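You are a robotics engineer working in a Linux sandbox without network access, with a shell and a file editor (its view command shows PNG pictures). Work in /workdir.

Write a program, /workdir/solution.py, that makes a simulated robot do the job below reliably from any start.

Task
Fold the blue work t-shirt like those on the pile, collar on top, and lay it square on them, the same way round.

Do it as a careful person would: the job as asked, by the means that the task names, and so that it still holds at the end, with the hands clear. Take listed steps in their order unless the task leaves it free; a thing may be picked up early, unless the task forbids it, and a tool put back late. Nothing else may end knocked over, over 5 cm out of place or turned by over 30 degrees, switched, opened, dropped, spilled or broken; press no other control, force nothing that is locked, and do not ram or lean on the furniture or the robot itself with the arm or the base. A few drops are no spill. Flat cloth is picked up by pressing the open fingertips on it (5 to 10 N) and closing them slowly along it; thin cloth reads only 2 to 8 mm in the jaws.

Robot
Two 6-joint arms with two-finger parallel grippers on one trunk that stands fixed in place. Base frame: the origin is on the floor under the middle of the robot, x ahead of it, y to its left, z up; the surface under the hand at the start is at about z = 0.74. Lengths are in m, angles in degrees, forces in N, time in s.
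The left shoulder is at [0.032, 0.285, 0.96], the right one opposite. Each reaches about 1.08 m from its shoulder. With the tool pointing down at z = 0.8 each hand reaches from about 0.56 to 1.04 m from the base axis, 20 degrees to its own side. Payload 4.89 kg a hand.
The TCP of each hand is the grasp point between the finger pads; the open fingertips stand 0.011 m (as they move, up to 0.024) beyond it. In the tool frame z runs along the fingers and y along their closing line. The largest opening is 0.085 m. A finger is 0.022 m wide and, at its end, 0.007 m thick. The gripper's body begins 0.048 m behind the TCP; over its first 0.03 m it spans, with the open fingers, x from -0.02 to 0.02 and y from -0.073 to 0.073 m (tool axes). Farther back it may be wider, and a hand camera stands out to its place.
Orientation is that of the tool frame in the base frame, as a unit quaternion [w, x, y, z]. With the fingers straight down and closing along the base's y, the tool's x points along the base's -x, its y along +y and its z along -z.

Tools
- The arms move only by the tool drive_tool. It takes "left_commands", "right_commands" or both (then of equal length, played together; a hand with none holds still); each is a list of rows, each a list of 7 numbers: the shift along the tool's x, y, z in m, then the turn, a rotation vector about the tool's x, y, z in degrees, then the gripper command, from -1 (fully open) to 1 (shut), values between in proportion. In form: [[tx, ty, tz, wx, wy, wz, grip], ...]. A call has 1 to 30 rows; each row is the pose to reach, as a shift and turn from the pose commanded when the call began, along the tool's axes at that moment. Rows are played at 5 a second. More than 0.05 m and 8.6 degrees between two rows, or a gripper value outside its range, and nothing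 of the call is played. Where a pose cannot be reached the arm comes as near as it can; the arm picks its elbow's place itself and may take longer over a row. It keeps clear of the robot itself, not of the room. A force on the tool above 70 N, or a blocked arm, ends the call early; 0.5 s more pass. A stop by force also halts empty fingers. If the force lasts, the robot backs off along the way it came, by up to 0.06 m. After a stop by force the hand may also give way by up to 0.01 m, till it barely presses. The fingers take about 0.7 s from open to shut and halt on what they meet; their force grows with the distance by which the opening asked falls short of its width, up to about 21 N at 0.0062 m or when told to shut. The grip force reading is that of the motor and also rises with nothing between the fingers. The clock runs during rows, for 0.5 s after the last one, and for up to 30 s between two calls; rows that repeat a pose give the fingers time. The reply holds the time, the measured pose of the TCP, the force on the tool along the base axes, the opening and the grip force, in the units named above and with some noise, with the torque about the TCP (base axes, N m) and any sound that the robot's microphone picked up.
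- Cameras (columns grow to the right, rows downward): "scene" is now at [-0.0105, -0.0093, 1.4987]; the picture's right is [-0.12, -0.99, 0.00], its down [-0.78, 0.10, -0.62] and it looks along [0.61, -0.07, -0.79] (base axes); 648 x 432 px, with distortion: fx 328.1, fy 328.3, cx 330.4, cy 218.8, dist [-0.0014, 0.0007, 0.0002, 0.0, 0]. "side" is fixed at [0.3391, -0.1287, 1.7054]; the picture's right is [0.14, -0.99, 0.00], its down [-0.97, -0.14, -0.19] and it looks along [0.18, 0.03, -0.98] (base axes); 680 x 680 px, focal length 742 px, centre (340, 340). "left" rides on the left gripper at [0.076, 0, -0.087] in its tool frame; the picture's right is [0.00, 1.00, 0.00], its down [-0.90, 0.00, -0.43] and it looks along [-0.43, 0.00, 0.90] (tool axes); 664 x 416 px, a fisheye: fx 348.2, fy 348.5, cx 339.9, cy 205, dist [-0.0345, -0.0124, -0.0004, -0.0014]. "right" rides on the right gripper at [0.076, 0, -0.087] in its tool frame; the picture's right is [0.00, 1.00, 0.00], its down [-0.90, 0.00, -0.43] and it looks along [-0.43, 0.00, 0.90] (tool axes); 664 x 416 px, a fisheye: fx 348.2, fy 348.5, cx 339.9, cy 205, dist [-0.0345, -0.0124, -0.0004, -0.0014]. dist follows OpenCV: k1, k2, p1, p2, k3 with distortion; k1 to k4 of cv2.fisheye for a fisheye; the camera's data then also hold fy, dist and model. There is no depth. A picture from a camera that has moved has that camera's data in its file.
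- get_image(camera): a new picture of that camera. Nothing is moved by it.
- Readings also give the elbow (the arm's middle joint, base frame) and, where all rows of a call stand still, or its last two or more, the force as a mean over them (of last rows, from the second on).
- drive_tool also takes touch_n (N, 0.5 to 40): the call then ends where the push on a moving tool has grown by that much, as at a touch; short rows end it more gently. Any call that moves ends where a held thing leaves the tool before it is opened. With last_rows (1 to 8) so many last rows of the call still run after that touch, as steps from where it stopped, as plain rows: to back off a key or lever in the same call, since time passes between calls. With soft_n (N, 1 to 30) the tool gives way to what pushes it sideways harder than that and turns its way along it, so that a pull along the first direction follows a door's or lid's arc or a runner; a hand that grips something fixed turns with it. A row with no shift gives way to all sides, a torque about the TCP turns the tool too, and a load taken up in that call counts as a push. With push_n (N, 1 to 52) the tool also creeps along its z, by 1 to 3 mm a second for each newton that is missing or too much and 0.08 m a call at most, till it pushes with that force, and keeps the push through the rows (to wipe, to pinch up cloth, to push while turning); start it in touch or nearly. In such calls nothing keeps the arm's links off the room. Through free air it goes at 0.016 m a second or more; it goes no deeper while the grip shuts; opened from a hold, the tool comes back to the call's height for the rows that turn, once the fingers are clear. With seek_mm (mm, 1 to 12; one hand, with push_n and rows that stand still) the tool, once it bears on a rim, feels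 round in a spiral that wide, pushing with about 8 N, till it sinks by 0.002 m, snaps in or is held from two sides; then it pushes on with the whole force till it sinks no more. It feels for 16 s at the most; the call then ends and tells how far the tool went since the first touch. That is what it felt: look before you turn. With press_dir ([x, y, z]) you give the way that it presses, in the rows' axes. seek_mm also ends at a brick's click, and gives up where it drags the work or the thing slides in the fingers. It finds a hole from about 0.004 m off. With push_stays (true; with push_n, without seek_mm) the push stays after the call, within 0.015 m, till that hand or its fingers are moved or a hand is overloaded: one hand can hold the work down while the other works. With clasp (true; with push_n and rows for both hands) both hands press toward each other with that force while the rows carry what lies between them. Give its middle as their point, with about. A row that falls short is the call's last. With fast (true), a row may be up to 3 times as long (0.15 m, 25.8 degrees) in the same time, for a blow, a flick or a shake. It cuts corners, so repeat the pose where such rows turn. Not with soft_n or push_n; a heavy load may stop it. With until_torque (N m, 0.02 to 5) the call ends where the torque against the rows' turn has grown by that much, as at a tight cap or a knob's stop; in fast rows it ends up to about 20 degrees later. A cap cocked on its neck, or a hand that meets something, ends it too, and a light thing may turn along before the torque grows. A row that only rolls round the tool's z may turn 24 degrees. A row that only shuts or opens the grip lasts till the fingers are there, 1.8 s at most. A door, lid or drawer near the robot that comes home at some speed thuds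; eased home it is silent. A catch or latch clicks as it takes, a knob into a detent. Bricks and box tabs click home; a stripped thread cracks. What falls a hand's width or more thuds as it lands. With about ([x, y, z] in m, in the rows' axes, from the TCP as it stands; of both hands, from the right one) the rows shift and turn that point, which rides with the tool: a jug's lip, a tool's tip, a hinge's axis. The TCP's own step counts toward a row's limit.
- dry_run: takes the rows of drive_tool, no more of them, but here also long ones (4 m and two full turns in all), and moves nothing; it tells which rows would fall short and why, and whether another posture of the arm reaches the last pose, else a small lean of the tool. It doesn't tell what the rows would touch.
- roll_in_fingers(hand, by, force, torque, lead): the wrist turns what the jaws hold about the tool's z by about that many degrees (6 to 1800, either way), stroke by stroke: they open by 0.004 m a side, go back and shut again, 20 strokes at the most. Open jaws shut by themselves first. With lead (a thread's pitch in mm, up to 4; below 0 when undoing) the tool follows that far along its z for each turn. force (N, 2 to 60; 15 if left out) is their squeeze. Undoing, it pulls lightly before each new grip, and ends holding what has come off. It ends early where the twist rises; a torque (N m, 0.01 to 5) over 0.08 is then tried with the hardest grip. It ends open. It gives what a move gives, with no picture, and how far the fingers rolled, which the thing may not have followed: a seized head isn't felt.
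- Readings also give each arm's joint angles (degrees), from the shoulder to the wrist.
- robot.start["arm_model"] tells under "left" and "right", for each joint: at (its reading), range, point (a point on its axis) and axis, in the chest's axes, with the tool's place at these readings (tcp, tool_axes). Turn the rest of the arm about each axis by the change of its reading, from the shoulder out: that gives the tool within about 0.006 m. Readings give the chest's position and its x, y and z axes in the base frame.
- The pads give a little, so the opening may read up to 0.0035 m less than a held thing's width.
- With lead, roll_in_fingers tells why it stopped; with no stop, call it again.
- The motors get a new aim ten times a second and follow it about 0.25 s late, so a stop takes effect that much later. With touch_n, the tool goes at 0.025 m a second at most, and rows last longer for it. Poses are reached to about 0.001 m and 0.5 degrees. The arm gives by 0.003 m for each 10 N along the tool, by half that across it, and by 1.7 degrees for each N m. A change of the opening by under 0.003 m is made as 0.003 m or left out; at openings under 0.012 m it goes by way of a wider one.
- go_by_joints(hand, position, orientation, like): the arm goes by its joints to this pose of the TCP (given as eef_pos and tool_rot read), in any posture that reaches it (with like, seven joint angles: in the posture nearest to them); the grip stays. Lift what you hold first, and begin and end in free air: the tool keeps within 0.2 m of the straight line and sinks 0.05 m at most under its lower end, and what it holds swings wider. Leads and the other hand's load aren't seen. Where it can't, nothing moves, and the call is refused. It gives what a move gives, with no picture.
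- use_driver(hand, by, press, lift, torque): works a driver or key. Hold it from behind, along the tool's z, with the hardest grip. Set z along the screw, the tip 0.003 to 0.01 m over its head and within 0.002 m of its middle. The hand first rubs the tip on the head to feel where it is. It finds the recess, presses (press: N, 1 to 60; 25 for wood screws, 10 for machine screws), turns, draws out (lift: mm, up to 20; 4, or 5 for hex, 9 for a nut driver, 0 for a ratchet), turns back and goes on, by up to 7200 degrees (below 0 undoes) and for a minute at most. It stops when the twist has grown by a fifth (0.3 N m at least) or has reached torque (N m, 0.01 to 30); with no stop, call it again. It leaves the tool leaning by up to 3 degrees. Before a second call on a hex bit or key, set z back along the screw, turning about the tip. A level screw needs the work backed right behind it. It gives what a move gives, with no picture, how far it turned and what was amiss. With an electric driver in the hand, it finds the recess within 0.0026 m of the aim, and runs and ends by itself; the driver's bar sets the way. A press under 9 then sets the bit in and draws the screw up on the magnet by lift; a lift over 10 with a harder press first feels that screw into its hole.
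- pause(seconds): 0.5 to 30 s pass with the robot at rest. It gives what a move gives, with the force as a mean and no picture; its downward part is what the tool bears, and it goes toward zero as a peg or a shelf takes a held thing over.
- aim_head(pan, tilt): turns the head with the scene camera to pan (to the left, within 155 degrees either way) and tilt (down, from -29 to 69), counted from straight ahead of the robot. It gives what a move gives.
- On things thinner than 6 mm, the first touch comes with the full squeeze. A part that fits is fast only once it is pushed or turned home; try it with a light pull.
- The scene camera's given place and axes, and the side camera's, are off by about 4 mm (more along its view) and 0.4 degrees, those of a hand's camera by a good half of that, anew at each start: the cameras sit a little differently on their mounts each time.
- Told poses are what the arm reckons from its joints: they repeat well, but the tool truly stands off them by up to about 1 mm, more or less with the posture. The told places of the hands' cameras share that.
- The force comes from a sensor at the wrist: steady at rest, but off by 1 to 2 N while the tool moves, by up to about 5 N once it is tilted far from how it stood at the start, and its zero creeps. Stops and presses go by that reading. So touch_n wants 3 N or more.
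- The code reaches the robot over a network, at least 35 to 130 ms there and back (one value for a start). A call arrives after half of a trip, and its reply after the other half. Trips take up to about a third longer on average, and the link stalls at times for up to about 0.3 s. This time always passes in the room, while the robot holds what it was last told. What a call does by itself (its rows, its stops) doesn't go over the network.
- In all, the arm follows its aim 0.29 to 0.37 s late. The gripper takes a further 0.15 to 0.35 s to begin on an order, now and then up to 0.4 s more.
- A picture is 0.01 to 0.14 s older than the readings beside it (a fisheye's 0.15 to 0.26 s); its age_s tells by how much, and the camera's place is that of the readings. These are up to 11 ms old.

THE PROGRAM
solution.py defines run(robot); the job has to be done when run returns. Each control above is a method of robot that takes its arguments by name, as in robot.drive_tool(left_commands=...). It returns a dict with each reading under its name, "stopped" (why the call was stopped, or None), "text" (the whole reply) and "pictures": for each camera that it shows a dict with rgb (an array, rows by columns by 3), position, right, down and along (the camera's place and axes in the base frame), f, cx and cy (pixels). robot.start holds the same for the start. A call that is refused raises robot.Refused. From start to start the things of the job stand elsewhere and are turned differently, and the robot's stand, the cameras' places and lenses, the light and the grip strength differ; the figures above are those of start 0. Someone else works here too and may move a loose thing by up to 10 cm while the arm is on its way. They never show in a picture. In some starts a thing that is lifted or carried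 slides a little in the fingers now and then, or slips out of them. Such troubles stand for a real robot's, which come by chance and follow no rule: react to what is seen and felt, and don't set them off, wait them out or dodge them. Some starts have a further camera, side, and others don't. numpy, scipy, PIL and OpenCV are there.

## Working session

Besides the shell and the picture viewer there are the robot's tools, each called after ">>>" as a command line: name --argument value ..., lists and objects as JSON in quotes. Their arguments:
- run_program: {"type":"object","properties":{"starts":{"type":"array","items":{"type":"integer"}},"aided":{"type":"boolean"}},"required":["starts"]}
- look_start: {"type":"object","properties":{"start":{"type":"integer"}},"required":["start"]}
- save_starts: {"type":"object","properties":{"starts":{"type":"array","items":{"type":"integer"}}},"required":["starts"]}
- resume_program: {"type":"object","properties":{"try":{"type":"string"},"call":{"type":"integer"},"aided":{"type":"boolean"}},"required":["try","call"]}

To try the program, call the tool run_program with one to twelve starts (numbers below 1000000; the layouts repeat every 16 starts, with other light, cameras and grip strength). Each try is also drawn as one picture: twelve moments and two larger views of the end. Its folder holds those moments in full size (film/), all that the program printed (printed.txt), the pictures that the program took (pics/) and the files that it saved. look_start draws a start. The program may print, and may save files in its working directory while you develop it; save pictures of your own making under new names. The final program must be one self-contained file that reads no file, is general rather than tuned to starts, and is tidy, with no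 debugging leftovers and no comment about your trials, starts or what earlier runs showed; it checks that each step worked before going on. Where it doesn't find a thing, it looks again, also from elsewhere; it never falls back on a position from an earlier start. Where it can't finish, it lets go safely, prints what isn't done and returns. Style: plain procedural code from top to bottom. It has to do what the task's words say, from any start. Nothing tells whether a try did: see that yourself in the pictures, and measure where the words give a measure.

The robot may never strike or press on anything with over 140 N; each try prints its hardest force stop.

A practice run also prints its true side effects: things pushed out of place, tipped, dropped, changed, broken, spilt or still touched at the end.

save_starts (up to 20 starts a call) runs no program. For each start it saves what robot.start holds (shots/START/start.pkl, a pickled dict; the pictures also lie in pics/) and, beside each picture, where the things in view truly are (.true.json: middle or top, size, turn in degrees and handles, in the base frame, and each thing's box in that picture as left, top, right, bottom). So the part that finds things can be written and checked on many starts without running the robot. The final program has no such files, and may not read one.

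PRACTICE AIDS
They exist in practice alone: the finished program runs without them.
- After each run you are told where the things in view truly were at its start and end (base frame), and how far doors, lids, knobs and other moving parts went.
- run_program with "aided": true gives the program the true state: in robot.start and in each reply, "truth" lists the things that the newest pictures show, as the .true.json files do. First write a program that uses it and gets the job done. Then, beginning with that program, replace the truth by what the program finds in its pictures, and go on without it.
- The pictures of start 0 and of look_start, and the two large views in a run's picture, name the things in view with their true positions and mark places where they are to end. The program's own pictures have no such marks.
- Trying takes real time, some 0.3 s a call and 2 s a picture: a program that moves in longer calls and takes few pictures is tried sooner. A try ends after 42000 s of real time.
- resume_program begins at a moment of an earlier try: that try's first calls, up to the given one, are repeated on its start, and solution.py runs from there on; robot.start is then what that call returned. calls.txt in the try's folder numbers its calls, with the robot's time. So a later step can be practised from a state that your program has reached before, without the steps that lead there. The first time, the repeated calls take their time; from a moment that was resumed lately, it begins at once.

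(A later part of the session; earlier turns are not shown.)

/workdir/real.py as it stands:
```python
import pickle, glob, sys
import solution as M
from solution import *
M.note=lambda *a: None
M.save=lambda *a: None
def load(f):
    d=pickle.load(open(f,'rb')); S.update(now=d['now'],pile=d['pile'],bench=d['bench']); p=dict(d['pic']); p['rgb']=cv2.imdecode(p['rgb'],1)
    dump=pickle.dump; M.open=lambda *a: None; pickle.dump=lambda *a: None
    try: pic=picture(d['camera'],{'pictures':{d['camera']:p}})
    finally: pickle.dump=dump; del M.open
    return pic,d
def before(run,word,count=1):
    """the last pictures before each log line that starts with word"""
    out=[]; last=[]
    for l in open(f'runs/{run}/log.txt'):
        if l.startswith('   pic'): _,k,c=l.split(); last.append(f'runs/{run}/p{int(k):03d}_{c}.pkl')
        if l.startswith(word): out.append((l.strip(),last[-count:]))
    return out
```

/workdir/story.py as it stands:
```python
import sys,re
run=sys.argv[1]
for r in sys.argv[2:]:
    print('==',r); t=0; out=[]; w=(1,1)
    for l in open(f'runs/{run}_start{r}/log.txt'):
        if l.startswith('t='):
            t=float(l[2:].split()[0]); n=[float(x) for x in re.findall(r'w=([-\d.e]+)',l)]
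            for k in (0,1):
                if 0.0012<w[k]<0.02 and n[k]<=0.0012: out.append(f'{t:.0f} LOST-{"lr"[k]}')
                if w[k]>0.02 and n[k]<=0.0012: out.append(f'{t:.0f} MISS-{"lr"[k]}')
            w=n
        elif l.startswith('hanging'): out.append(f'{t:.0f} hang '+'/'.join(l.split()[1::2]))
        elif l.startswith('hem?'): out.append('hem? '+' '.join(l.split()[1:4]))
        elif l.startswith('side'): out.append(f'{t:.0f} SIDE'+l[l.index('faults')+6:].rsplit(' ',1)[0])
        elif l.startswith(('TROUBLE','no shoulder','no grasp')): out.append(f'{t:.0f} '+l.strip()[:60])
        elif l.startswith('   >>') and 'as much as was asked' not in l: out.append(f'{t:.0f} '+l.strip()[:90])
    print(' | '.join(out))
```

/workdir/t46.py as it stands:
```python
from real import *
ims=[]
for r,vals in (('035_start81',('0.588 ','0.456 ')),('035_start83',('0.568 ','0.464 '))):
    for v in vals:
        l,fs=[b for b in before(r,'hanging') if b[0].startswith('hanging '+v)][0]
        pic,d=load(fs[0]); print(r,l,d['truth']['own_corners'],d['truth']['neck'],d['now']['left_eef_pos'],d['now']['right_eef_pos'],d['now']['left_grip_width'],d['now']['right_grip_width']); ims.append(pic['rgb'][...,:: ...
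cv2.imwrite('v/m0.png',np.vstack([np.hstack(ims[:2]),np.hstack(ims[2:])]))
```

View /workdir/v/m0.png

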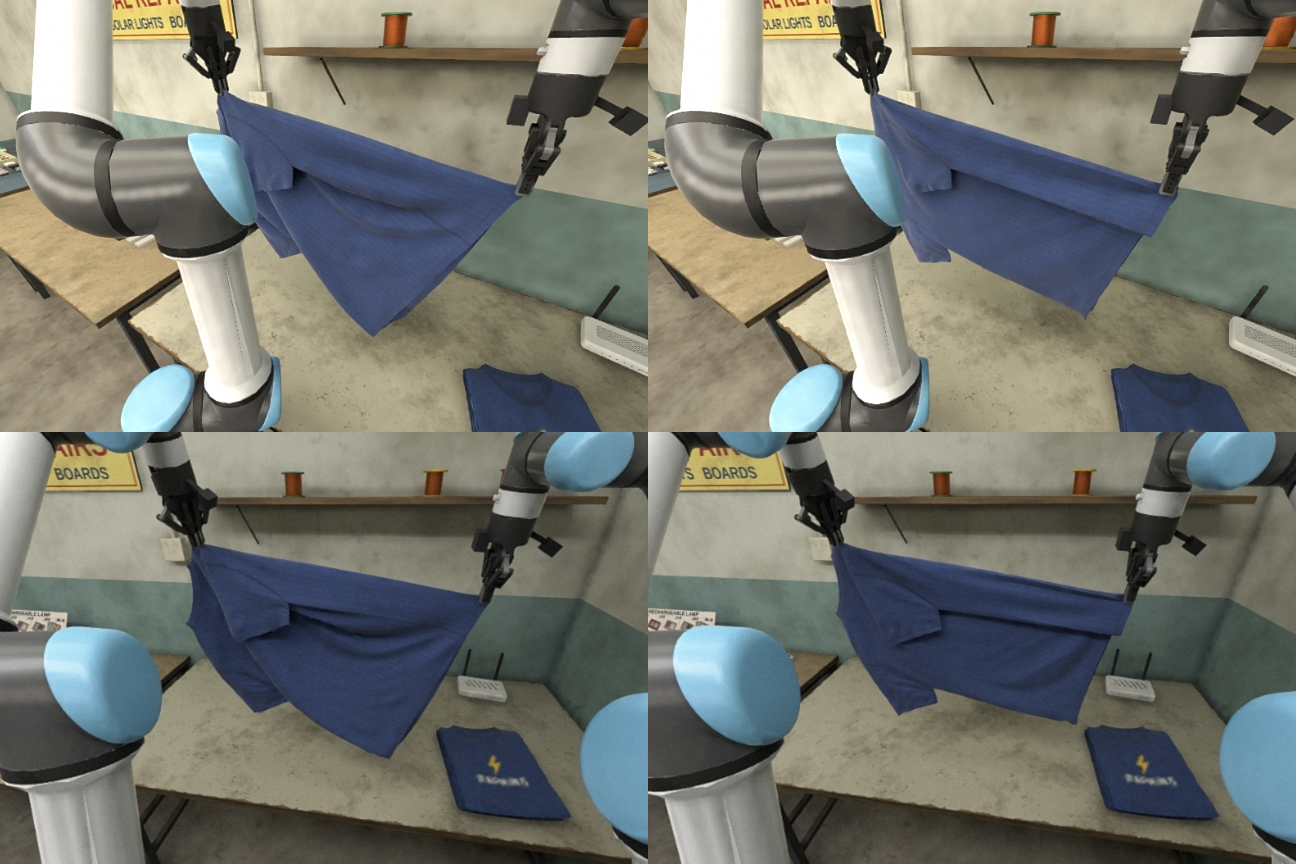

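```bash
cd /workdir && export OMP_NUM_THREADS=1 OPENBLAS_NUM_THREADS=1; python3 t46.py; python3 story.py 035 81 83 84 85 86 87 88 89 91 92 93 94
```

```text
035_start81 hanging 0.588 0 0.656 [[0.487, 0.019, 1.211], [0.469, 0.098, 1.0], [0.551, 0.545, 0.957], [0.451, 0.562, 1.225]] [0.508, 0.676, 1.303] [0.4997, 0.6283, 1.4504] [0.5, -0.0276, 1.3494] 0.0031 0.002
035_start81 hanging 0.456 0 0.645 [[0.474, -0.022, 1.253], [0.513, 0.037, 0.965], [0.52, 0.574, 0.943], [0.49, 0.543, 1.21]] [0.517, 0.66, 1.315] [0.4999, 0.6227, 1.4501] [0.4999, -0.022, 1.3495] 0.0039 0.0039
035_start83 hanging 0.568 0 0.637 [[0.674, -0.19, 1.246], [0.655, -0.09, 0.957], [0.743, 0.399, 0.938], [0.641, 0.359, 1.232]] [0.693, 0.478, 1.3] [0.6781, 0.4263, 1.4498] [0.6779, -0.2108, 1.3498] 0.0031 0.0029
035_start83 hanging 0.464 0 0.652 [[0.674, -0.198, 1.251], [0.688, -0.143, 0.976], [0.712, 0.393, 0.948], [0.673, 0.366, 1.202]] [0.702, 0.484, 1.32] [0.6783, 0.4487, 1.4499] [0.6786, -0.2033, 1.3505] 0.0031 0.0039
== 81
21 hang 0.776/0.0 | 39 hang 0.376/0.743 | 60 hang 0.44/0.611 | 80 hang 0.696/0.443 | 104 hang 0.632/0.629 | 118 SIDE [1.471, -5.71, 0.606, 1.599, 5.12] face False | 132 hang 0.76/0.0 | 150 hang 0.392/0.738 | 170 hang 0.644/0.435 | 190 hang 0.508/0.718 | hem? 0.333 0.002 0.009 | 211 hang 0.632/0.465 | hem? 0.373 0.011 0.042 | 237 hang 0.508/0.64 | 251 SIDE [1.232, -0.543, 0.628, -0.196, 0.24] face True | 265 hang 0.488/0.642 | 276 SIDE [0.0, -0.373, 0.23, 0.3, 1.08] face False | 287 hang 0.508/0.645 | 300 SIDE [0.0, -0.2, 0.451, 0.199, 0.68] face True | 313 hang 0.588/0.656 | 323 SIDE [0.452, -1.045, 2.558, -1.198, 5.0] face False | 337 hang 0.688/0.0 | 356 hang 0.396/0.71 | 377 hang 0.612/0.552 | 398 hang 0.516/0.708 | hem? 0.345 0.002 0.01 | 419 hang 0.624/0.471 | hem? 0.433 0.011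 0.048 | 445 hang 0.508/0.628 | 460 SIDE [0.417, -0.177, 0.034, -0.098, 0.56] face True | 472 hang 0.456/0.645 | 482 SIDE [0.286, 0.089, 0.207, -0.105, 0.68] face False | 486 >> stops so far: 1, the hardest at 75 N / stopped in row 5 (left hand): the force on the t | 489 >> stops so far: 1, the hardest at 75 N | 490 >> stops so far: 1, the hardest at 75 N | 492 >> stops so far: 1, the hardest at 75 N | 498 >> stops so far: 1, the hardest at 75 N | 500 >> stops so far: 1, the hardest at 75 N | 502 >> stops so far: 1, the hardest at 75 N | 504 >> stops so far: 1, the hardest at 75 N | 507 >> stops so far: 1, the hardest at 75 N | 509 >> stops so far: 1, the hardest at 75 N | 511 >> stops so far: 1, the hardest at 75 N | 517 >> stops so far: 1, the hardest at 75 N | 520 >> stops so far: 1, the hardest at 75 N | 523 >> stops so far: 1, the hardest at 75 N | 526 >> stops so far: 1, the hardest at 75 N | 528 >> stops so far: 1, the hardest at 75 N | 530 >> stops so far: 1, the hardest at 75 N | 532 >> stops so far: 1, the hardest at 75 N | 535 >> stops so far: 1, the hardest at 75 N | 542 >> stops so far: 1, the hardest at 75 N | 545 >> stops so far: 1, the hardest at 75 N | 551 >> stops so far: 1, the hardest at 75 N | 553 >> stops so far: 1, the hardest at 75 N | 556 >> stops so far: 1, the hardest at 75 N | 559 >> stops so far: 1, the hardest at 75 N | 561 TROUBLE the collar is out of place | 561 >> stops so far: 1, the hardest at 75 N
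== 83
21 hang 0.704/0.0 | 38 hang 0.432/0.694 | 60 hang 0.532/0.563 | hem? 0.398 0.007 0.034 | 81 hang 0.624/0.483 | 104 hang 0.536/0.635 | 118 SIDE [0.466, -0.101, 0.061, -0.244, 0.72] face True | 129 hang 0.456/0.626 | 141 SIDE [0.0, -0.112, 0.145, 0.122, 0.32] face False | 232 TROUBLE once more | 265 >> stopped in row 3 (right hand): the held thing left the tool; the commanded pose is now  | 290 hang 0.624/0.0 | 306 hang 0.36/0.627 | 327 hang 0.56/0.645 | hem? 0.459 0.002 0.008 | 348 hang 0.636/0.481 | 372 hang 0.516/0.627 | 389 SIDE [0.481, -0.424, 0.39, -0.221, 0.68] face True | 401 hang 0.568/0.637 | 413 SIDE [0.197, -0.852, 2.076, -0.901, 4.52] face False | 426 hang 0.744/0.0 | 446 hang 0.412/0.776 | 468 hang 0.648/0.516 | 488 hang 0.512/0.711 | hem? 0.449 0.003 0.01 | 509 hang 0.632/0.477 | 533 hang 0.524/0.652 | 548 SIDE [0.318, 0.021, 0.021, -0.289, 1.16] face True | 560 hang 0.464/0.652 | 570 SIDE [0.56, 0.143, 0.26, -0.066, 0.68] face False | 668 >> stopped in row 3 (right hand): the held thing left the tool; the commanded pose is now 
== 84
21 hang 0.716/0.0 | 39 hang 0.412/0.696 | 61 hang 0.536/0.561 | hem? 0.399 0.006 0.04 | 83 hang 0.624/0.486 | 105 hang 0.532/0.631 | 121 SIDE [0.808, -0.422, 0.241, -0.154, 0.64] face True | 131 hang 0.452/0.629 | 142 SIDE [0.029, 0.053, 0.123, 0.101, 0.76] face False | 234 TROUBLE once more | 284 >> stopped in row 4 (right hand): the held thing left the tool; the commanded pose is now  | 286 LOST-r | 308 hang 0.62/0.0 | 327 hang 0.408/0.66 | 348 hang 0.556/0.595 | hem? 0.469 0.003 0.01 | 368 hang 0.62/0.483 | 391 hang 0.52/0.615 | 404 SIDE [0.646, -1.01, 0.515, -0.345, 1.16] face True | 417 hang 0.528/0.625 | 428 SIDE [0.0, -0.401, 0.171, 0.395, 1.08] face False | 440 hang 0.528/0.655 | 451 SIDE [0.0, -0.201, 0.226, 0.108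, 0.36] face True | 462 hang 0.452/0.643 | 474 SIDE [0.307, 0.209, 0.309, -0.027, 0.68] face False
== 85
21 hang 0.668/0.0 | 40 hang 0.488/0.676 | hem? 0.329 0.002 0.019 | 61 hang 0.512/0.693 | hem? 0.46 0.002 0.016 | 81 hang 0.628/0.473 | 103 hang 0.52/0.612 | 118 SIDE [1.042, -0.795, 0.268, -0.064, 0.68] face True | 131 hang 0.532/0.651 | 142 SIDE [0.0, 0.024, 0.185, 0.399, 1.08] face False | 154 hang 0.544/0.668 | 165 SIDE [0.0, -0.09, 0.224, 0.34, 0.84] face True | 176 hang 0.472/0.65 | 187 SIDE [0.0, 0.199, 0.255, 0.118, 0.36] face False | 279 TROUBLE once more | 316 hang 0.64/0.0 | 334 hang 0.364/0.651 | 356 hang 0.544/0.611 | hem? 0.456 0.004 0.018 | 377 hang 0.612/0.466 | 398 hang 0.528/0.614 | 413 SIDE [0.0, -0.232, 0.101, -0.001, 0.44] face True | 424 hang 0.476/0.65 | 434 SIDE [0.055, 0.105, 0.214, 0.117, 0.6] face False
== 86
30 hang 0.748/0.0 | 49 hang 0.396/0.753 | 71 hang 0.548/0.503 | 95 hang 0.492/0.681 | hem? 0.325 0.003 0.029 | 118 hang 0.532/0.665 | 141 hang 0.524/0.741 | hem? 0.348 0.003 0.021 | 165 hang 0.648/0.432 | hem? 0.405 0.016 0.073 | 188 hang 0.484/0.615 | 203 SIDE [0.0, -1.481, 0.224, 0.15, 1.96] face False | 210 >> stopped in row 5 (right hand): the held thing left the tool; the commanded pose is now  | 212 LOST-r | 221 hang 0.768/0.0 | 240 hang 0.36/0.747 | 261 hang 0.624/0.449 | hem? 0.416 0.015 0.066 | 283 hang 0.384/0.675 | 307 hang 0.38/0.658 | 330 hang 0.664/0.474 | 336 no shoulder [0.505, 0.295] [0.529, 0.214] | 352 hang 0.428/0.707 | 374 hang 0.368/0.757 | 396 hang 0.604/0.447 | hem? 0.424 0.022 0.069 | 408 >> right hand out of reach, approached as far as the arm can: row 5 (row 5: the arm would  | 410 >> right hand out of reach, approached as far as the arm can: row 1 (row 1: the arm would  | 412 >> right hand out of reach, approached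 as far as the arm can: row 6 (row 6: the arm would  | 415 >> right hand out of reach, approached as far as the arm can: row 1 (row 1: the arm would  | 418 >> right hand out of reach, approached as far as the arm can: row 5 (row 5: the arm would  | 420 >> right hand out of reach, approached as far as the arm can: row 1 (row 1: the arm would  | 427 hang 0.868/0.0 | 447 hang 0.444/0.838 | 469 hang 0.512/0.728 | hem? 0.361 0.001 0.006 | 490 hang 0.64/0.47 | 515 hang 0.532/0.651 | 529 SIDE [0.0, -0.194, 0.072, 0.259, 1.0] face False | 540 >> stopped in row 2 (left hand): the held thing left the tool; the commanded pose is now t | 542 LOST-l | 548 hang 0.792/0.0 | 567 hang 0.376/0.781 | 588 hang 0.576/0.537 | hem? 0.373 0.002 0.004 | 610 hang 0.604/0.472 | hem? 0.41 0.008 0.057 | 632 hang 0.572/0.616 | 647 SIDE [0.0, -0.209, 0.069, 0.693, 2.48] face True | 658 hang 0.452/0.65 | 668 SIDE [0.623, -0.028, 0.225, -0.111, 0.36] face False
== 87
18 >> stopped in row 3 (right hand): the held thing left the tool; the commanded pose is now  | 19 LOST-r | 40 hang 0.712/0.0 | 60 hang 0.428/0.689 | 81 hang 0.568/0.467 | 104 hang 0.548/0.607 | 128 hang 0.476/0.714 | hem? 0.419 0.091 0.098 | 149 hang 0.516/0.699 | hem? 0.44 0.004 0.011 | 171 hang 0.656/0.448 | 194 hang 0.564/0.609 | 210 SIDE [0.0, -3.281, 0.341, 1.517, 3.12] face False | 223 hang 0.832/0.0 | 243 hang 0.452/0.819 | 266 hang 0.68/0.541 | 288 hang 0.512/0.704 | hem? 0.464 0.002 0.012 | 309 hang 0.612/0.472 | 333 hang 0.536/0.611 | 348 SIDE [0.0, -1.109, 0.313, 0.155, 2.64] face True | 363 hang 0.528/0.655 | 375 SIDE [0.0, -0.769, 0.288, 0.304, 0.76] face False | 387 hang 0.54/0.658 | 398 SIDE [0.0, -0.475, 0.33, 0.01, 0.8] face True | 409 hang 0.464/0.64 | 420 SIDE [0.0, -0.477, 0.306, -0.034, 0.56] face False | 520 TROUBLE the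 collar is out of place
== 88
30 hang 0.732/0.0 | 48 hang 0.436/0.706 | 69 hang 0.536/0.595 | hem? 0.454 0.003 0.019 | 89 hang 0.652/0.47 | 112 hang 0.512/0.618 | 126 SIDE [0.576, -0.543, 0.06, -0.037, 0.6] face True | 138 hang 0.456/0.644 | 148 SIDE [0.493, 0.038, 0.282, -0.064, 0.52] face False | 246 TROUBLE once more | 276 >> stopped in row 3 (right hand): the held thing left the tool; the commanded pose is now  | 293 >> stopped in row 4 (right hand): the held thing left the tool; the commanded pose is now  | 294 LOST-r | 310 >> stopped in row 5 (right hand): the held thing left the tool; the commanded pose is now  | 312 MISS-r | 326 >> stopped in row 4 (right hand): the held thing left the tool; the commanded pose is now  | 328 LOST-r | 348 hang 0.492/0.0 | 366 hang 0.336/0.485 | 386 hang 0.548/0.454 | 407 hang 0.328/0.571 | 428 hang 0.312/0.658 | 449 hang 0.564/0.403 | 472 hang 0.488/0.715 | hem? 0.463 0.006 0.014 | 496 hang 0.608/0.473 | 519 hang 0.5/0.639 | 533 SIDE [0.447, -0.433, 0.369, -0.099, 1.04] face True | 545 hang 0.444/0.628 | 555 SIDE [0.0, -0.19, 0.557, 0.067, 0.96] face False | 654 TROUBLE the collar is out of place | 663 >> stopped in row 3 (right hand): the held thing left the tool; the commanded pose is now 
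== 89
20 hang 0.744/0.0 | 37 >> stopped in row 3 (left hand): the held thing left the tool; the commanded pose is now t | 39 LOST-l | 48 hang 0.744/0.0 | 66 hang 0.38/0.72 | 86 hang 0.532/0.542 | hem? 0.426 0.003 0.045 | 109 hang 0.608/0.471 | 133 hang 0.516/0.614 | 149 SIDE [0.0, -0.266, 0.22, -0.072, 0.6] face True | 160 hang 0.452/0.644 | 169 SIDE [0.469, 0.262, 0.211, 0.021, 0.32] face False | 258 TROUBLE once more | 288 >> stopped in row 3 (right hand): the held thing left the tool; the commanded pose is now  | 307 hang 0.756/0.0 | 324 hang 0.416/0.701 | 346 hang 0.488/0.603 | 368 hang 0.388/0.803 | 388 hang 0.524/0.631 | hem? 0.465 0.002 0.012 | 408 hang 0.668/0.473 | hem? 0.431 0.012 0.077 | 431 hang 0.524/0.613 | 445 SIDE [0.0, -0.563, 0.138, 0.611, 1.84] face False | 457 hang 0.528/0.648 | 468 SIDE [0.0, -0.296, 0.28, 0.021, 0.48] face True | 479 hang 0.448/0.662 | 489 SIDE [0.407, 0.221, 0.227, 0.083, 0.36] face False | 581 TROUBLE the shirt does not lie square on the pile | 590 >> stopped in row 3 (right hand): the held thing left the tool; the commanded pose is now 
== 91
20 hang 0.628/0.0 | 37 hang 0.368/0.586 | 60 hang 0.604/0.462 | hem? 0.47 0.004 0.018 | 81 hang 0.692/0.468 | hem? 0.392 0.017 0.081 | 105 hang 0.48/0.627 | 120 SIDE [0.0, -0.952, 0.352, 0.155, 0.96] face False | 133 hang 0.52/0.644 | 145 SIDE [0.0, -0.221, 0.435, 0.151, 1.44] face True | 157 hang 0.436/0.645 | 168 SIDE [0.0, 0.081, 0.458, 0.077, 0.24] face False | 261 TROUBLE once more | 299 hang 0.372/0.0 | 320 hang 0.376/0.437 | 340 hang 0.528/0.584 | 362 hang 0.396/0.804 | 383 hang 0.516/0.717 | hem? 0.467 0.002 0.009 | 403 hang 0.648/0.473 | 425 hang 0.52/0.615 | 438 SIDE [0.0, -0.415, 0.097, 0.211, 1.28] face False | 450 hang 0.54/0.663 | 461 SIDE [0.0, 0.01, 0.304, 0.072, 0.64] face True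 | 472 hang 0.464/0.656 | 483 SIDE [0.0, 0.152, 0.321, 0.062, 0.4] face False
== 92
17 >> stopped in row 3 (right hand): the held thing left the tool; the commanded pose is now  | 18 LOST-r | 36 hang 0.712/0.0 | 54 hang 0.336/0.709 | 75 hang 0.432/0.648 | 96 hang 0.704/0.468 | hem? 0.4 0.014 0.089 | 119 hang 0.468/0.613 | 133 SIDE [0.0, -0.581, 0.845, 0.072, 2.76] face True | 144 hang 0.42/0.609 | 154 SIDE [0.553, -0.351, 0.683, 0.119, 0.56] face False | 164 LOST-l | 164 TROUBLE the cloth was lost on the way | 201 hang 0.744/0.0 | 222 hang 0.364/0.776 | 243 hang 0.636/0.456 | hem? 0.377 0.029 0.093 | 265 hang 0.38/0.655 | 286 hang 0.384/0.731 | 306 hang 0.644/0.458 | 328 hang 0.496/0.68 | hem? 0.485 0.032 0.072 | 349 hang 0.652/0.45 | hem? 0.331 0.002 0.02 | 371 hang 0.44/0.794 | 392 hang 0.696/0.56 | 414 hang 0.512/0.698 | hem? 0.469 0.003 0.01 | 435 hang 0.648/0.477 | 459 hang 0.536/0.611 | 473 SIDE [0.0, -0.168, 0.071, 0.354, 1.48] face False | 484 hang 0.524/0.646 | 495 SIDE [0.0, 0.006, 0.102, 0.03, 0.4] face True | 506 hang 0.44/0.646 | 516 SIDE [0.036, 0.057, 0.217, 0.047, 0.64] face False
== 93
21 hang 0.744/0.0 | 39 hang 0.336/0.703 | 61 hang 0.584/0.46 | 84 hang 0.576/0.597 | 108 hang 0.476/0.707 | hem? 0.338 0.002 0.013 | 129 hang 0.516/0.708 | hem? 0.459 0.003 0.015 | 150 hang 0.628/0.481 | 174 hang 0.54/0.627 | 189 SIDE [0.0, -0.02, 0.082, 0.192, 0.96] face False | 200 hang 0.532/0.657 | 211 SIDE [0.056, -0.246, 0.361, -0.022, 0.44] face True | 223 hang 0.444/0.648 | 234 SIDE [0.208, 0.083, 0.442, 0.035, 0.8] face False | 316 TROUBLE once more | 355 hang 0.704/0.0 | 374 hang 0.444/0.721 | 394 hang 0.532/0.689 | hem? 0.438 0.003 0.018 | 417 hang 0.624/0.46 | 441 hang 0.528/0.627 | 455 SIDE [0.533, -0.356, 0.224, 0.027, 0.36] face True | 468 hang 0.464/0.656 |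 478 SIDE [0.141, 0.039, 0.232, -0.029, 0.2] face False | 564 TROUBLE the shirt does not lie square on the pile
== 94
22 hang 0.696/0.0 | 41 hang 0.436/0.7 | 61 hang 0.548/0.549 | hem? 0.412 0.005 0.036 | 85 hang 0.656/0.468 | hem? 0.441 0.009 0.076 | 110 hang 0.544/0.635 | 125 SIDE [0.0, -0.303, 0.267, 0.06, 1.16] face True | 138 hang 0.464/0.649 | 147 SIDE [0.055, 0.245, 0.274, -0.062, 0.32] face False | 244 TROUBLE once more | 276 >> stopped in row 3 (right hand): the held thing left the tool; the commanded pose is now  | 328 hang 0.576/0.0 | 351 hang 0.396/0.575 | 375 hang 0.42/0.794 | 396 hang 0.528/0.621 | hem? 0.464 0.003 0.008 | 418 hang 0.624/0.482 | 444 hang 0.54/0.653 | 459 SIDE [0.0, -0.276, 0.249, -0.049, 1.04] face True | 471 hang 0.468/0.656 | 481 SIDE [0.0, 0.026, 0.159, 0.025, 0.24] face False | 586 >> stopped in row 3 (right hand): the held thing left the tool; the commanded pose is now 
```

```bash
cd /workdir && cat > t47.py <<'E'
import glob,re,sys
for d in sorted(glob.glob('runs/03[1245]_start*')):
    L=open(d+'/log.txt').read().split('\n'); prev=None; w=None; hist=[]
    for i,l in enumerate(L):
        if l.startswith('t='):
            t=float(l[2:].split()[0]); w=[float(x) for x in re.findall(r'w=([-\d.e]+)',l)]; hist.append((t,w))
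        if l.startswith('hanging'): hang=l.split()[1]; hw=w; 
        if l.startswith('side '):
            f=eval(l[l.index('faults')+6:l.index('face')]); face='True' in l
            rough=max(abs(x) for x in f[:4])
            if prev and t-prev[0]<32:
                pin=[x for x in hist if x[0]>prev[0] and max(x[1])<0.02][0]
                print(d[5:],f'{t:.0f}','FOLD' if prev[1] and prev[2]<1 else 'corner','pinch',pin[1],'hang',hw,hang,'->',f)
            prev=(t,face,rough)
E
python3 t47.py | sort -k3,3 -s
```

```text
031_start48 148 FOLD pinch [0.0042, 0.0046] hang [0.0042, 0.0023] 0.56 -> [0.158, -1.06, 1.503, 0.013, 0.52]
031_start49 387 FOLD pinch [0.0031, 0.0027] hang [0.0031, 0.0027] 0.456 -> [0.0, 0.023, 0.655, -0.019, 0.32]
031_start51 213 FOLD pinch [0.0037, 0.0044] hang [0.0032, 0.0044] 0.456 -> [0.0, -0.305, 0.319, 0.258, 1.32]
031_start51 306 FOLD pinch [0.0028, 0.0044] hang [0.0028, 0.0039] 0.444 -> [0.0, 0.397, 0.714, 0.174, 0.8]
031_start52 330 FOLD pinch [0.0053, 0.0065] hang [0.003, 0.0042] 0.448 -> [0.0, -0.063, 0.574, 0.134, 3.48]
031_start52 374 FOLD pinch [0.0034, 0.0053] hang [0.003, 0.0053] 0.444 -> [0.059, 0.017, 0.624, 0.012, 0.24]
031_start53 188 FOLD pinch [0.0044, 0.004] hang [0.004, 0.0036] 0.464 -> [0.0, -0.07, 0.519, 0.164, 0.36]
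031_start55 170 FOLD pinch [0.0036, 0.0032] hang [0.0036, 0.0032] 0.448 -> [0.0, 0.005, 0.504, 0.177, 0.4]
031_start57 227 FOLD pinch [0.004, 0.0063] hang [0.0032, 0.004] 0.448 -> [0.24, -0.059, 0.749, 0.087, 0.36]
031_start60 237 FOLD pinch [0.0044, 0.0048] hang [0.0036, 0.0044] 0.46 -> [0.133, 0.031, 0.53, -0.105, 0.4]
031_start62 222 FOLD pinch [0.004, 0.004] hang [0.004, 0.0035] 0.472 -> [0.0, 0.192, 0.521, 0.019, 0.28]
031_start63 212 FOLD pinch [0.0037, 0.0031] hang [0.0037, 0.0031] 0.48 -> [0.0, 0.114, 0.702, 0.114, 0.48]
032_start48 142 FOLD pinch [0.0042, 0.0046] hang [0.0034, 0.0042] 0.476 -> [0.412, 0.062, 0.283, 0.172, 0.36]
032_start50 372 FOLD pinch [0.0063, 0.0049] hang [0.0035, 0.0024] 0.464 -> [0.628, -0.01, 0.186, -0.006, 0.68]
032_start51 196 FOLD pinch [0.0028, 0.0048] hang [0.0028, 0.0048] 0.424 -> [0.376, 0.373, 0.38, -0.145, 0.52]
032_start52 149 FOLD pinch [0.0046, 0.0042] hang [0.0046, 0.003] 0.448 -> [0.343, -0.07, 0.241, -0.058, 0.16]
032_start54 166 FOLD pinch [0.0044, 0.006] hang [0.004, 0.004] 0.468 -> [0.0, 0.258, 0.355, 0.142, 0.8]
032_start55 241 FOLD pinch [0.004, 0.0043] hang [0.004, 0.004] 0.424 -> [0.0, 0.011, 0.384, 0.132, 0.44]
032_start57 224 FOLD pinch [0.0048, 0.0061] hang [0.0044, 0.0027] 0.456 -> [0.149, 0.217, 0.529, -0.207, 0.52]
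032_start59 148 FOLD pinch [0.0036, 0.006] hang [0.0036, 0.004] 0.444 -> [0.287, -0.015, 0.208, -0.1, 0.4]
032_start60 142 FOLD pinch [0.004, 0.0044] hang [0.0036, 0.0024] 0.576 -> [0.208, -0.985, 0.652, -0.003, 0.32]
032_start62 206 FOLD pinch [0.004, 0.0044] hang [0.0035, 0.004] 0.456 -> [0.054, 0.273, 0.268, 0.035, 0.48]
034_start64 421 FOLD pinch [0.0048, 0.0052] hang [0.0027, 0.0036] 0.456 -> [0.565, -0.098, 0.198, 0.088, 1.0]
034_start65 401 FOLD pinch [0.0047, 0.0036] hang [0.0043, 0.0036] 0.444 -> [0.333, 0.264, 0.342, 0.023, 1.0]
034_start66 207 FOLD pinch [0.0036, 0.004] hang [0.0036, 0.004] 0.452 -> [0.0, 0.101, 0.224, -0.087, 0.4]
034_start67 148 FOLD pinch [0.0032, 0.0035] hang [0.0032, 0.0035] 0.436 -> [0.563, 0.103, 0.234, -0.111, 0.36]
034_start68 156 FOLD pinch [0.0047, 0.004] hang [0.004, 0.0032] 0.472 -> [0.0, 0.106, 0.205, 0.116, 0.68]
034_start71 181 FOLD pinch [0.0043, 0.0043] hang [0.0041, 0.0027] 0.464 -> [0.535, 0.255, 0.433, 0.023, 0.36]
034_start73 196 FOLD pinch [0.0044, 0.0036] hang [0.004, 0.0036] 0.452 -> [0.0, 0.114, 0.314, -0.031, 0.12]
034_start74 402 FOLD pinch [0.004, 0.0061] hang [0.004, 0.0044] 0.46 -> [0.0, 0.32, 0.328, -0.095, 0.16]
034_start75 165 FOLD pinch [0.004, 0.0044] hang [0.0036, 0.0044] 0.432 -> [0.0, 0.194, 0.381, 0.265, 0.96]
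034_start76 224 FOLD pinch [0.0036, 0.0036] hang [0.0036, 0.0036] 0.456 -> [0.036, 0.213, 0.243, -0.043, 0.24]
034_start79 143 FOLD pinch [0.0045, 0.0045] hang [0.0039, 0.0039] 0.452 -> [0.188, 0.033, 0.176, 0.025, 0.56]
034_start79 336 FOLD pinch [0.0036, 0.0039] hang [0.0036, 0.0039] 0.448 -> [0.492, -0.049, 0.385, -0.082, 0.32]
035_start81 323 FOLD pinch [0.0035, 0.0031] hang [0.0031, 0.002] 0.588 -> [0.452, -1.045, 2.558, -1.198, 5.0]
035_start81 482 FOLD pinch [0.0039, 0.0039] hang [0.0039, 0.0039] 0.456 -> [0.286, 0.089, 0.207, -0.105, 0.68]
035_start83 141 FOLD pinch [0.0044, 0.0039] hang [0.0029, 0.0036] 0.456 -> [0.0, -0.112, 0.145, 0.122, 0.32]
035_start83 413 FOLD pinch [0.0081, 0.0031] hang [0.0031, 0.0029] 0.568 -> [0.197, -0.852, 2.076, -0.901, 4.52]
035_start83 570 FOLD pinch [0.0031, 0.0044] hang [0.0031, 0.0039] 0.464 -> [0.56, 0.143, 0.26, -0.066, 0.68]
035_start84 142 FOLD pinch [0.0037, 0.0052] hang [0.0037, 0.0048] 0.452 -> [0.029, 0.053, 0.123, 0.101, 0.76]
035_start84 474 FOLD pinch [0.0033, 0.0044] hang [0.0033, 0.0041] 0.452 -> [0.307, 0.209, 0.309, -0.027, 0.68]
035_start85 187 FOLD pinch [0.0029, 0.0036] hang [0.0029, 0.0036] 0.472 -> [0.0, 0.199, 0.255, 0.118, 0.36]
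035_start85 434 FOLD pinch [0.0029, 0.0048] hang [0.0029, 0.0043] 0.476 -> [0.055, 0.105, 0.214, 0.117, 0.6]
035_start86 668 FOLD pinch [0.0051, 0.0057] hang [0.0045, 0.0033] 0.452 -> [0.623, -0.028, 0.225, -0.111, 0.36]
035_start87 420 FOLD pinch [0.0048, 0.0056] hang [0.0033, 0.0037] 0.464 -> [0.0, -0.477, 0.306, -0.034, 0.56]
035_start88 148 FOLD pinch [0.0036, 0.0043] hang [0.0036, 0.004] 0.456 -> [0.493, 0.038, 0.282, -0.064, 0.52]
035_start88 555 FOLD pinch [0.0036, 0.0043] hang [0.0036, 0.0043] 0.444 -> [0.0, -0.19, 0.557, 0.067, 0.96]
035_start89 169 FOLD pinch [0.005, 0.005] hang [0.004, 0.0036] 0.452 -> [0.469, 0.262, 0.211, 0.021, 0.32]
035_start89 489 FOLD pinch [0.005, 0.0033] hang [0.004, 0.0033] 0.448 -> [0.407, 0.221, 0.227, 0.083, 0.36]
035_start91 168 FOLD pinch [0.0033, 0.0035] hang [0.0033, 0.0035] 0.436 -> [0.0, 0.081, 0.458, 0.077, 0.24]
035_start91 483 FOLD pinch [0.004, 0.004] hang [0.0035, 0.0035] 0.464 -> [0.0, 0.152, 0.321, 0.062, 0.4]
035_start92 154 FOLD pinch [0.0024, 0.0044] hang [0.0024, 0.004] 0.42 -> [0.553, -0.351, 0.683, 0.119, 0.56]
035_start92 516 FOLD pinch [0.004, 0.004] hang [0.0036, 0.004] 0.44 -> [0.036, 0.057, 0.217, 0.047, 0.64]
035_start93 234 FOLD pinch [0.004, 0.004] hang [0.004, 0.004] 0.444 -> [0.208, 0.083, 0.442, 0.035, 0.8]
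035_start93 478 FOLD pinch [0.0047, 0.0043] hang [0.0043, 0.0036] 0.464 -> [0.141, 0.039, 0.232, -0.029, 0.2]
035_start94 147 FOLD pinch [0.0035, 0.0053] hang [0.0035, 0.0046] 0.464 -> [0.055, 0.245, 0.274, -0.062, 0.32]
035_start94 481 FOLD pinch [0.0053, 0.0049] hang [0.0046, 0.0046] 0.468 -> [0.0, 0.026, 0.159, 0.025, 0.24]
031_start48 291 corner pinch [0.0023, 0.0034] hang [0.0023, 0.0034] 0.508 -> [0.0, -0.297, 0.142, 0.44, 1.08]
031_start48 314 corner pinch [0.0034, 0.0046] hang [0.0019, 0.0019] 0.496 -> [0.109, -0.46, 1.373, 0.167, 0.64]
031_start48 336 corner pinch [0.0034, 0.0034] hang [0.0034, 0.0034] 0.5 -> [0.0, -0.352, 1.235, 0.128, 0.68]
031_start48 362 corner pinch [0.003, 0.0034] hang [0.003, 0.0034] 0.472 -> [0.0, -0.488, 1.429, 0.414, 0.76]
031_start48 384 corner pinch [0.0049, 0.0027] hang [0.0027, 0.0027] 0.512 -> [0.0, -0.963, 1.689, -0.051, 0.92]
031_start49 342 corner pinch [0.0035, 0.0039] hang [0.0035, 0.0039] 0.512 -> [0.0, -0.444, 0.289, 0.318, 0.76]
031_start49 364 corner pinch [0.0031, 0.0027] hang [0.0027, 0.0027] 0.512 -> [0.0, -0.029, 0.447, 0.078, 0.36]
031_start51 236 corner pinch [0.0048, 0.0028] hang [0.0028, 0.0028] 0.496 -> [0.0, -0.262, 1.05, 0.366, 1.24]
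031_start51 261 corner pinch [0.0039, 0.0044] hang [0.0037, 0.0039] 0.496 -> [0.0, 0.309, 1.024, 0.13, 0.48]
031_start51 284 corner pinch [0.0023, 0.0039] hang [0.0023, 0.0037] 0.472 -> [0.25, -0.006, 0.803, 0.1, 0.96]
031_start51 455 corner pinch [0.0053, 0.0037] hang [0.0044, 0.0037] 0.52 -> [0.0, -0.451, 1.101, 0.332, 1.32]
031_start51 478 corner pinch [0.0039, 0.0037] hang [0.0032, 0.0021] 0.516 -> [0.0, 0.161, 1.049, -0.063, 0.32]
031_start51 500 corner pinch [0.0048, 0.0044] hang [0.0044, 0.0044] 0.508 -> [0.0, 0.065, 0.848, 0.174, 1.16]
031_start52 144 corner pinch [0.0046, 0.0046] hang [0.0034, 0.0023] 0.528 -> [0.0, -0.372, 0.556, 0.234, 1.32]
031_start52 308 corner pinch [0.0034, 0.0057] hang [0.0034, 0.0027] 0.524 -> [0.0, -0.665, 0.44, 0.045, 1.56]
031_start52 352 corner pinch [0.0027, 0.0027] hang [0.0027, 0.0027] 0.492 -> [0.278, -0.62, 0.578, 0.142, 0.4]
031_start53 166 corner pinch [0.0032, 0.0032] hang [0.0032, 0.0027] 0.528 -> [0.0, -0.427, 0.48, 0.382, 1.28]
031_start55 148 corner pinch [0.0032, 0.004] hang [0.0032, 0.002] 0.524 -> [0.0, -0.784, 0.676, 0.107, 0.76]
031_start57 206 corner pinch [0.0048, 0.0044] hang [0.0021, 0.0023] 0.524 -> [0.0, -0.259, 0.542, 0.131, 0.4]
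031_start58 142 corner pinch [0.0039, 0.0035] hang [0.0035, 0.0031] 0.524 -> [0.0, -2.059, 0.283, 0.652, 2.36]
031_start58 164 corner pinch [0.0043, 0.0043] hang [0.0039, 0.0039] 0.452 -> [0.0, -0.573, 0.338, 0.815, 3.56]
031_start58 186 corner pinch [0.0039, 0.0043] hang [0.0035, 0.0039] 0.492 -> [0.0, -1.428, 0.795, 0.364, 1.32]
031_start58 209 corner pinch [0.0035, 0.0035] hang [0.0035, 0.0035] 0.468 -> [0.0, -0.225, 0.611, 0.822, 2.84]
031_start58 231 corner pinch [0.0023, 0.0051] hang [0.0023, 0.0031] 0.476 -> [0.0, -0.978, 1.144, 0.287, 0.88]
031_start60 216 corner pinch [0.0044, 0.0036] hang [0.004, 0.0032] 0.516 -> [0.0, -0.231, 0.564, -0.046, 0.28]
031_start62 201 corner pinch [0.0044, 0.0033] hang [0.004, 0.0033] 0.524 -> [0.015, 0.033, 0.469, 0.032, 0.6]
031_start63 188 corner pinch [0.0027, 0.0031] hang [0.0024, 0.0031] 0.532 -> [0.0, -0.253, 0.526, 0.247, 0.8]
032_start50 186 corner pinch [0.0049, 0.0035] hang [0.0021, 0.0021] 0.5 -> [0.173, -0.038, 0.33, -0.015, 0.56]
032_start50 349 corner pinch [0.0035, 0.0038] hang [0.0035, 0.0021] 0.512 -> [0.0, -0.567, 0.367, 0.267, 0.84]
032_start51 151 corner pinch [0.0039, 0.0039] hang [0.0039, 0.0037] 0.512 -> [0.0, 0.342, 0.319, 0.033, 0.44]
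032_start51 174 corner pinch [0.0044, 0.0028] hang [0.0032, 0.0028] 0.504 -> [0.0, -0.348, 0.379, 0.119, 0.48]
032_start54 144 corner pinch [0.0044, 0.0044] hang [0.004, 0.0024] 0.524 -> [0.073, -0.09, 0.266, 0.14, 0.92]
032_start55 216 corner pinch [0.0032, 0.0124] hang [0.0029, 0.0023] 0.488 -> [0.0, -0.513, 0.224, 0.12, 0.68]
032_start56 359 corner pinch [0.0039, 0.0029] hang [0.0036, 0.0029] 0.528 -> [0.0, -1.048, 0.257, 0.329, 1.12]
032_start56 382 corner pinch [0.0039, 0.0044] hang [0.0031, 0.0044] 0.484 -> [0.521, -0.064, 0.301, 0.518, 2.2]
032_start56 406 corner pinch [0.0125, 0.0044] hang [0.0023, 0.0021] 0.492 -> [0.0, -0.998, 0.648, 0.199, 0.68]
032_start57 204 corner pinch [0.004, 0.0048] hang [0.0023, 0.0021] 0.528 -> [0.0, -0.388, 0.36, 0.023, 0.36]
032_start61 192 corner pinch [0.0029, 0.0036] hang [0.0023, 0.0029] 0.528 -> [0.0, -0.869, 0.227, 0.264, 0.8]
032_start62 183 corner pinch [0.0044, 0.0035] hang [0.004, 0.0024] 0.528 -> [0.0, -0.222, 0.26, 0.086, 0.68]
034_start66 186 corner pinch [0.0028, 0.0036] hang [0.0028, 0.0036] 0.532 -> [0.0, -0.392, 0.343, 0.359, 1.16]
034_start70 203 corner pinch [0.0038, 0.0026] hang [0.0035, 0.0026] 0.5 -> [0.0, -1.706, 0.639, 0.084, 0.72]
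034_start70 230 corner pinch [0.0032, 0.0051] hang [0.0032, 0.0026] 0.456 -> [0.0, -0.946, 0.797, 0.685, 2.44]
034_start70 257 corner pinch [0.0035, 0.0032] hang [0.0026, 0.0029] 0.504 -> [0.263, -2.123, 1.299, -0.177, 1.04]
034_start70 288 corner pinch [0.0029, 0.0061] hang [0.0029, 0.0032] 0.48 -> [0.0, -1.916, 1.647, 0.036, 3.04]
034_start70 313 corner pinch [0.0032, 0.0029] hang [0.0029, 0.0029] 0.504 -> [0.0, -2.621, 1.487, -0.098, 1.52]
034_start71 158 corner pinch [0.0041, 0.0035] hang [0.0032, 0.0032] 0.532 -> [0.0, -0.534, 0.239, 0.235, 0.96]
034_start73 150 corner pinch [0.0032, 0.004] hang [0.0032, 0.004] 0.516 -> [0.0, -0.59, 0.166, 0.328, 1.24]
034_start73 174 corner pinch [0.0056, 0.0032] hang [0.0048, 0.0032] 0.524 -> [0.0, -0.007, 0.166, 0.045, 0.56]
034_start74 356 corner pinch [0.0053, 0.004] hang [0.0048, 0.0036] 0.532 -> [0.0, 0.016, 0.19, 0.474, 1.08]
034_start74 380 corner pinch [0.0061, 0.0036] hang [0.004, 0.0036] 0.508 -> [0.0, 0.014, 0.337, 0.021, 0.24]
034_start75 143 corner pinch [0.0047, 0.0029] hang [0.004, 0.0025] 0.516 -> [0.0, -0.744, 0.384, 0.238, 0.92]
034_start76 200 corner pinch [0.0036, 0.0024] hang [0.0032, 0.002] 0.52 -> [0.0, -0.065, 0.316, 0.068, 0.32]
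035_start81 276 corner pinch [0.0031, 0.0031] hang [0.0031, 0.0031] 0.488 -> [0.0, -0.373, 0.23, 0.3, 1.08]
035_start81 300 corner pinch [0.0039, 0.0039] hang [0.0035, 0.0035] 0.508 -> [0.0, -0.2, 0.451, 0.199, 0.68]
035_start84 428 corner pinch [0.0037, 0.0044] hang [0.0033, 0.0041] 0.528 -> [0.0, -0.401, 0.171, 0.395, 1.08]
035_start84 451 corner pinch [0.0041, 0.0033] hang [0.0037, 0.0033] 0.528 -> [0.0, -0.201, 0.226, 0.108, 0.36]
035_start85 142 corner pinch [0.0036, 0.0036] hang [0.0032, 0.0032] 0.532 -> [0.0, 0.024, 0.185, 0.399, 1.08]
035_start85 165 corner pinch [0.0043, 0.004] hang [0.004, 0.004] 0.544 -> [0.0, -0.09, 0.224, 0.34, 0.84]
035_start87 375 corner pinch [0.0037, 0.0052] hang [0.0037, 0.0044] 0.528 -> [0.0, -0.769, 0.288, 0.304, 0.76]
035_start87 398 corner pinch [0.0052, 0.0037] hang [0.0033, 0.0033] 0.54 -> [0.0, -0.475, 0.33, 0.01, 0.8]
035_start89 468 corner pinch [0.004, 0.0036] hang [0.0036, 0.0023] 0.528 -> [0.0, -0.296, 0.28, 0.021, 0.48]
035_start91 145 corner pinch [0.0033, 0.0033] hang [0.0033, 0.0033] 0.52 -> [0.0, -0.221, 0.435, 0.151, 1.44]
035_start91 461 corner pinch [0.0033, 0.0033] hang [0.0033, 0.0029] 0.54 -> [0.0, 0.01, 0.304, 0.072, 0.64]
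035_start92 495 corner pinch [0.004, 0.0027] hang [0.004, 0.0027] 0.524 -> [0.0, 0.006, 0.102, 0.03, 0.4]
035_start93 211 corner pinch [0.0036, 0.004] hang [0.0036, 0.0022] 0.532 -> [0.056, -0.246, 0.361, -0.022, 0.44]
```

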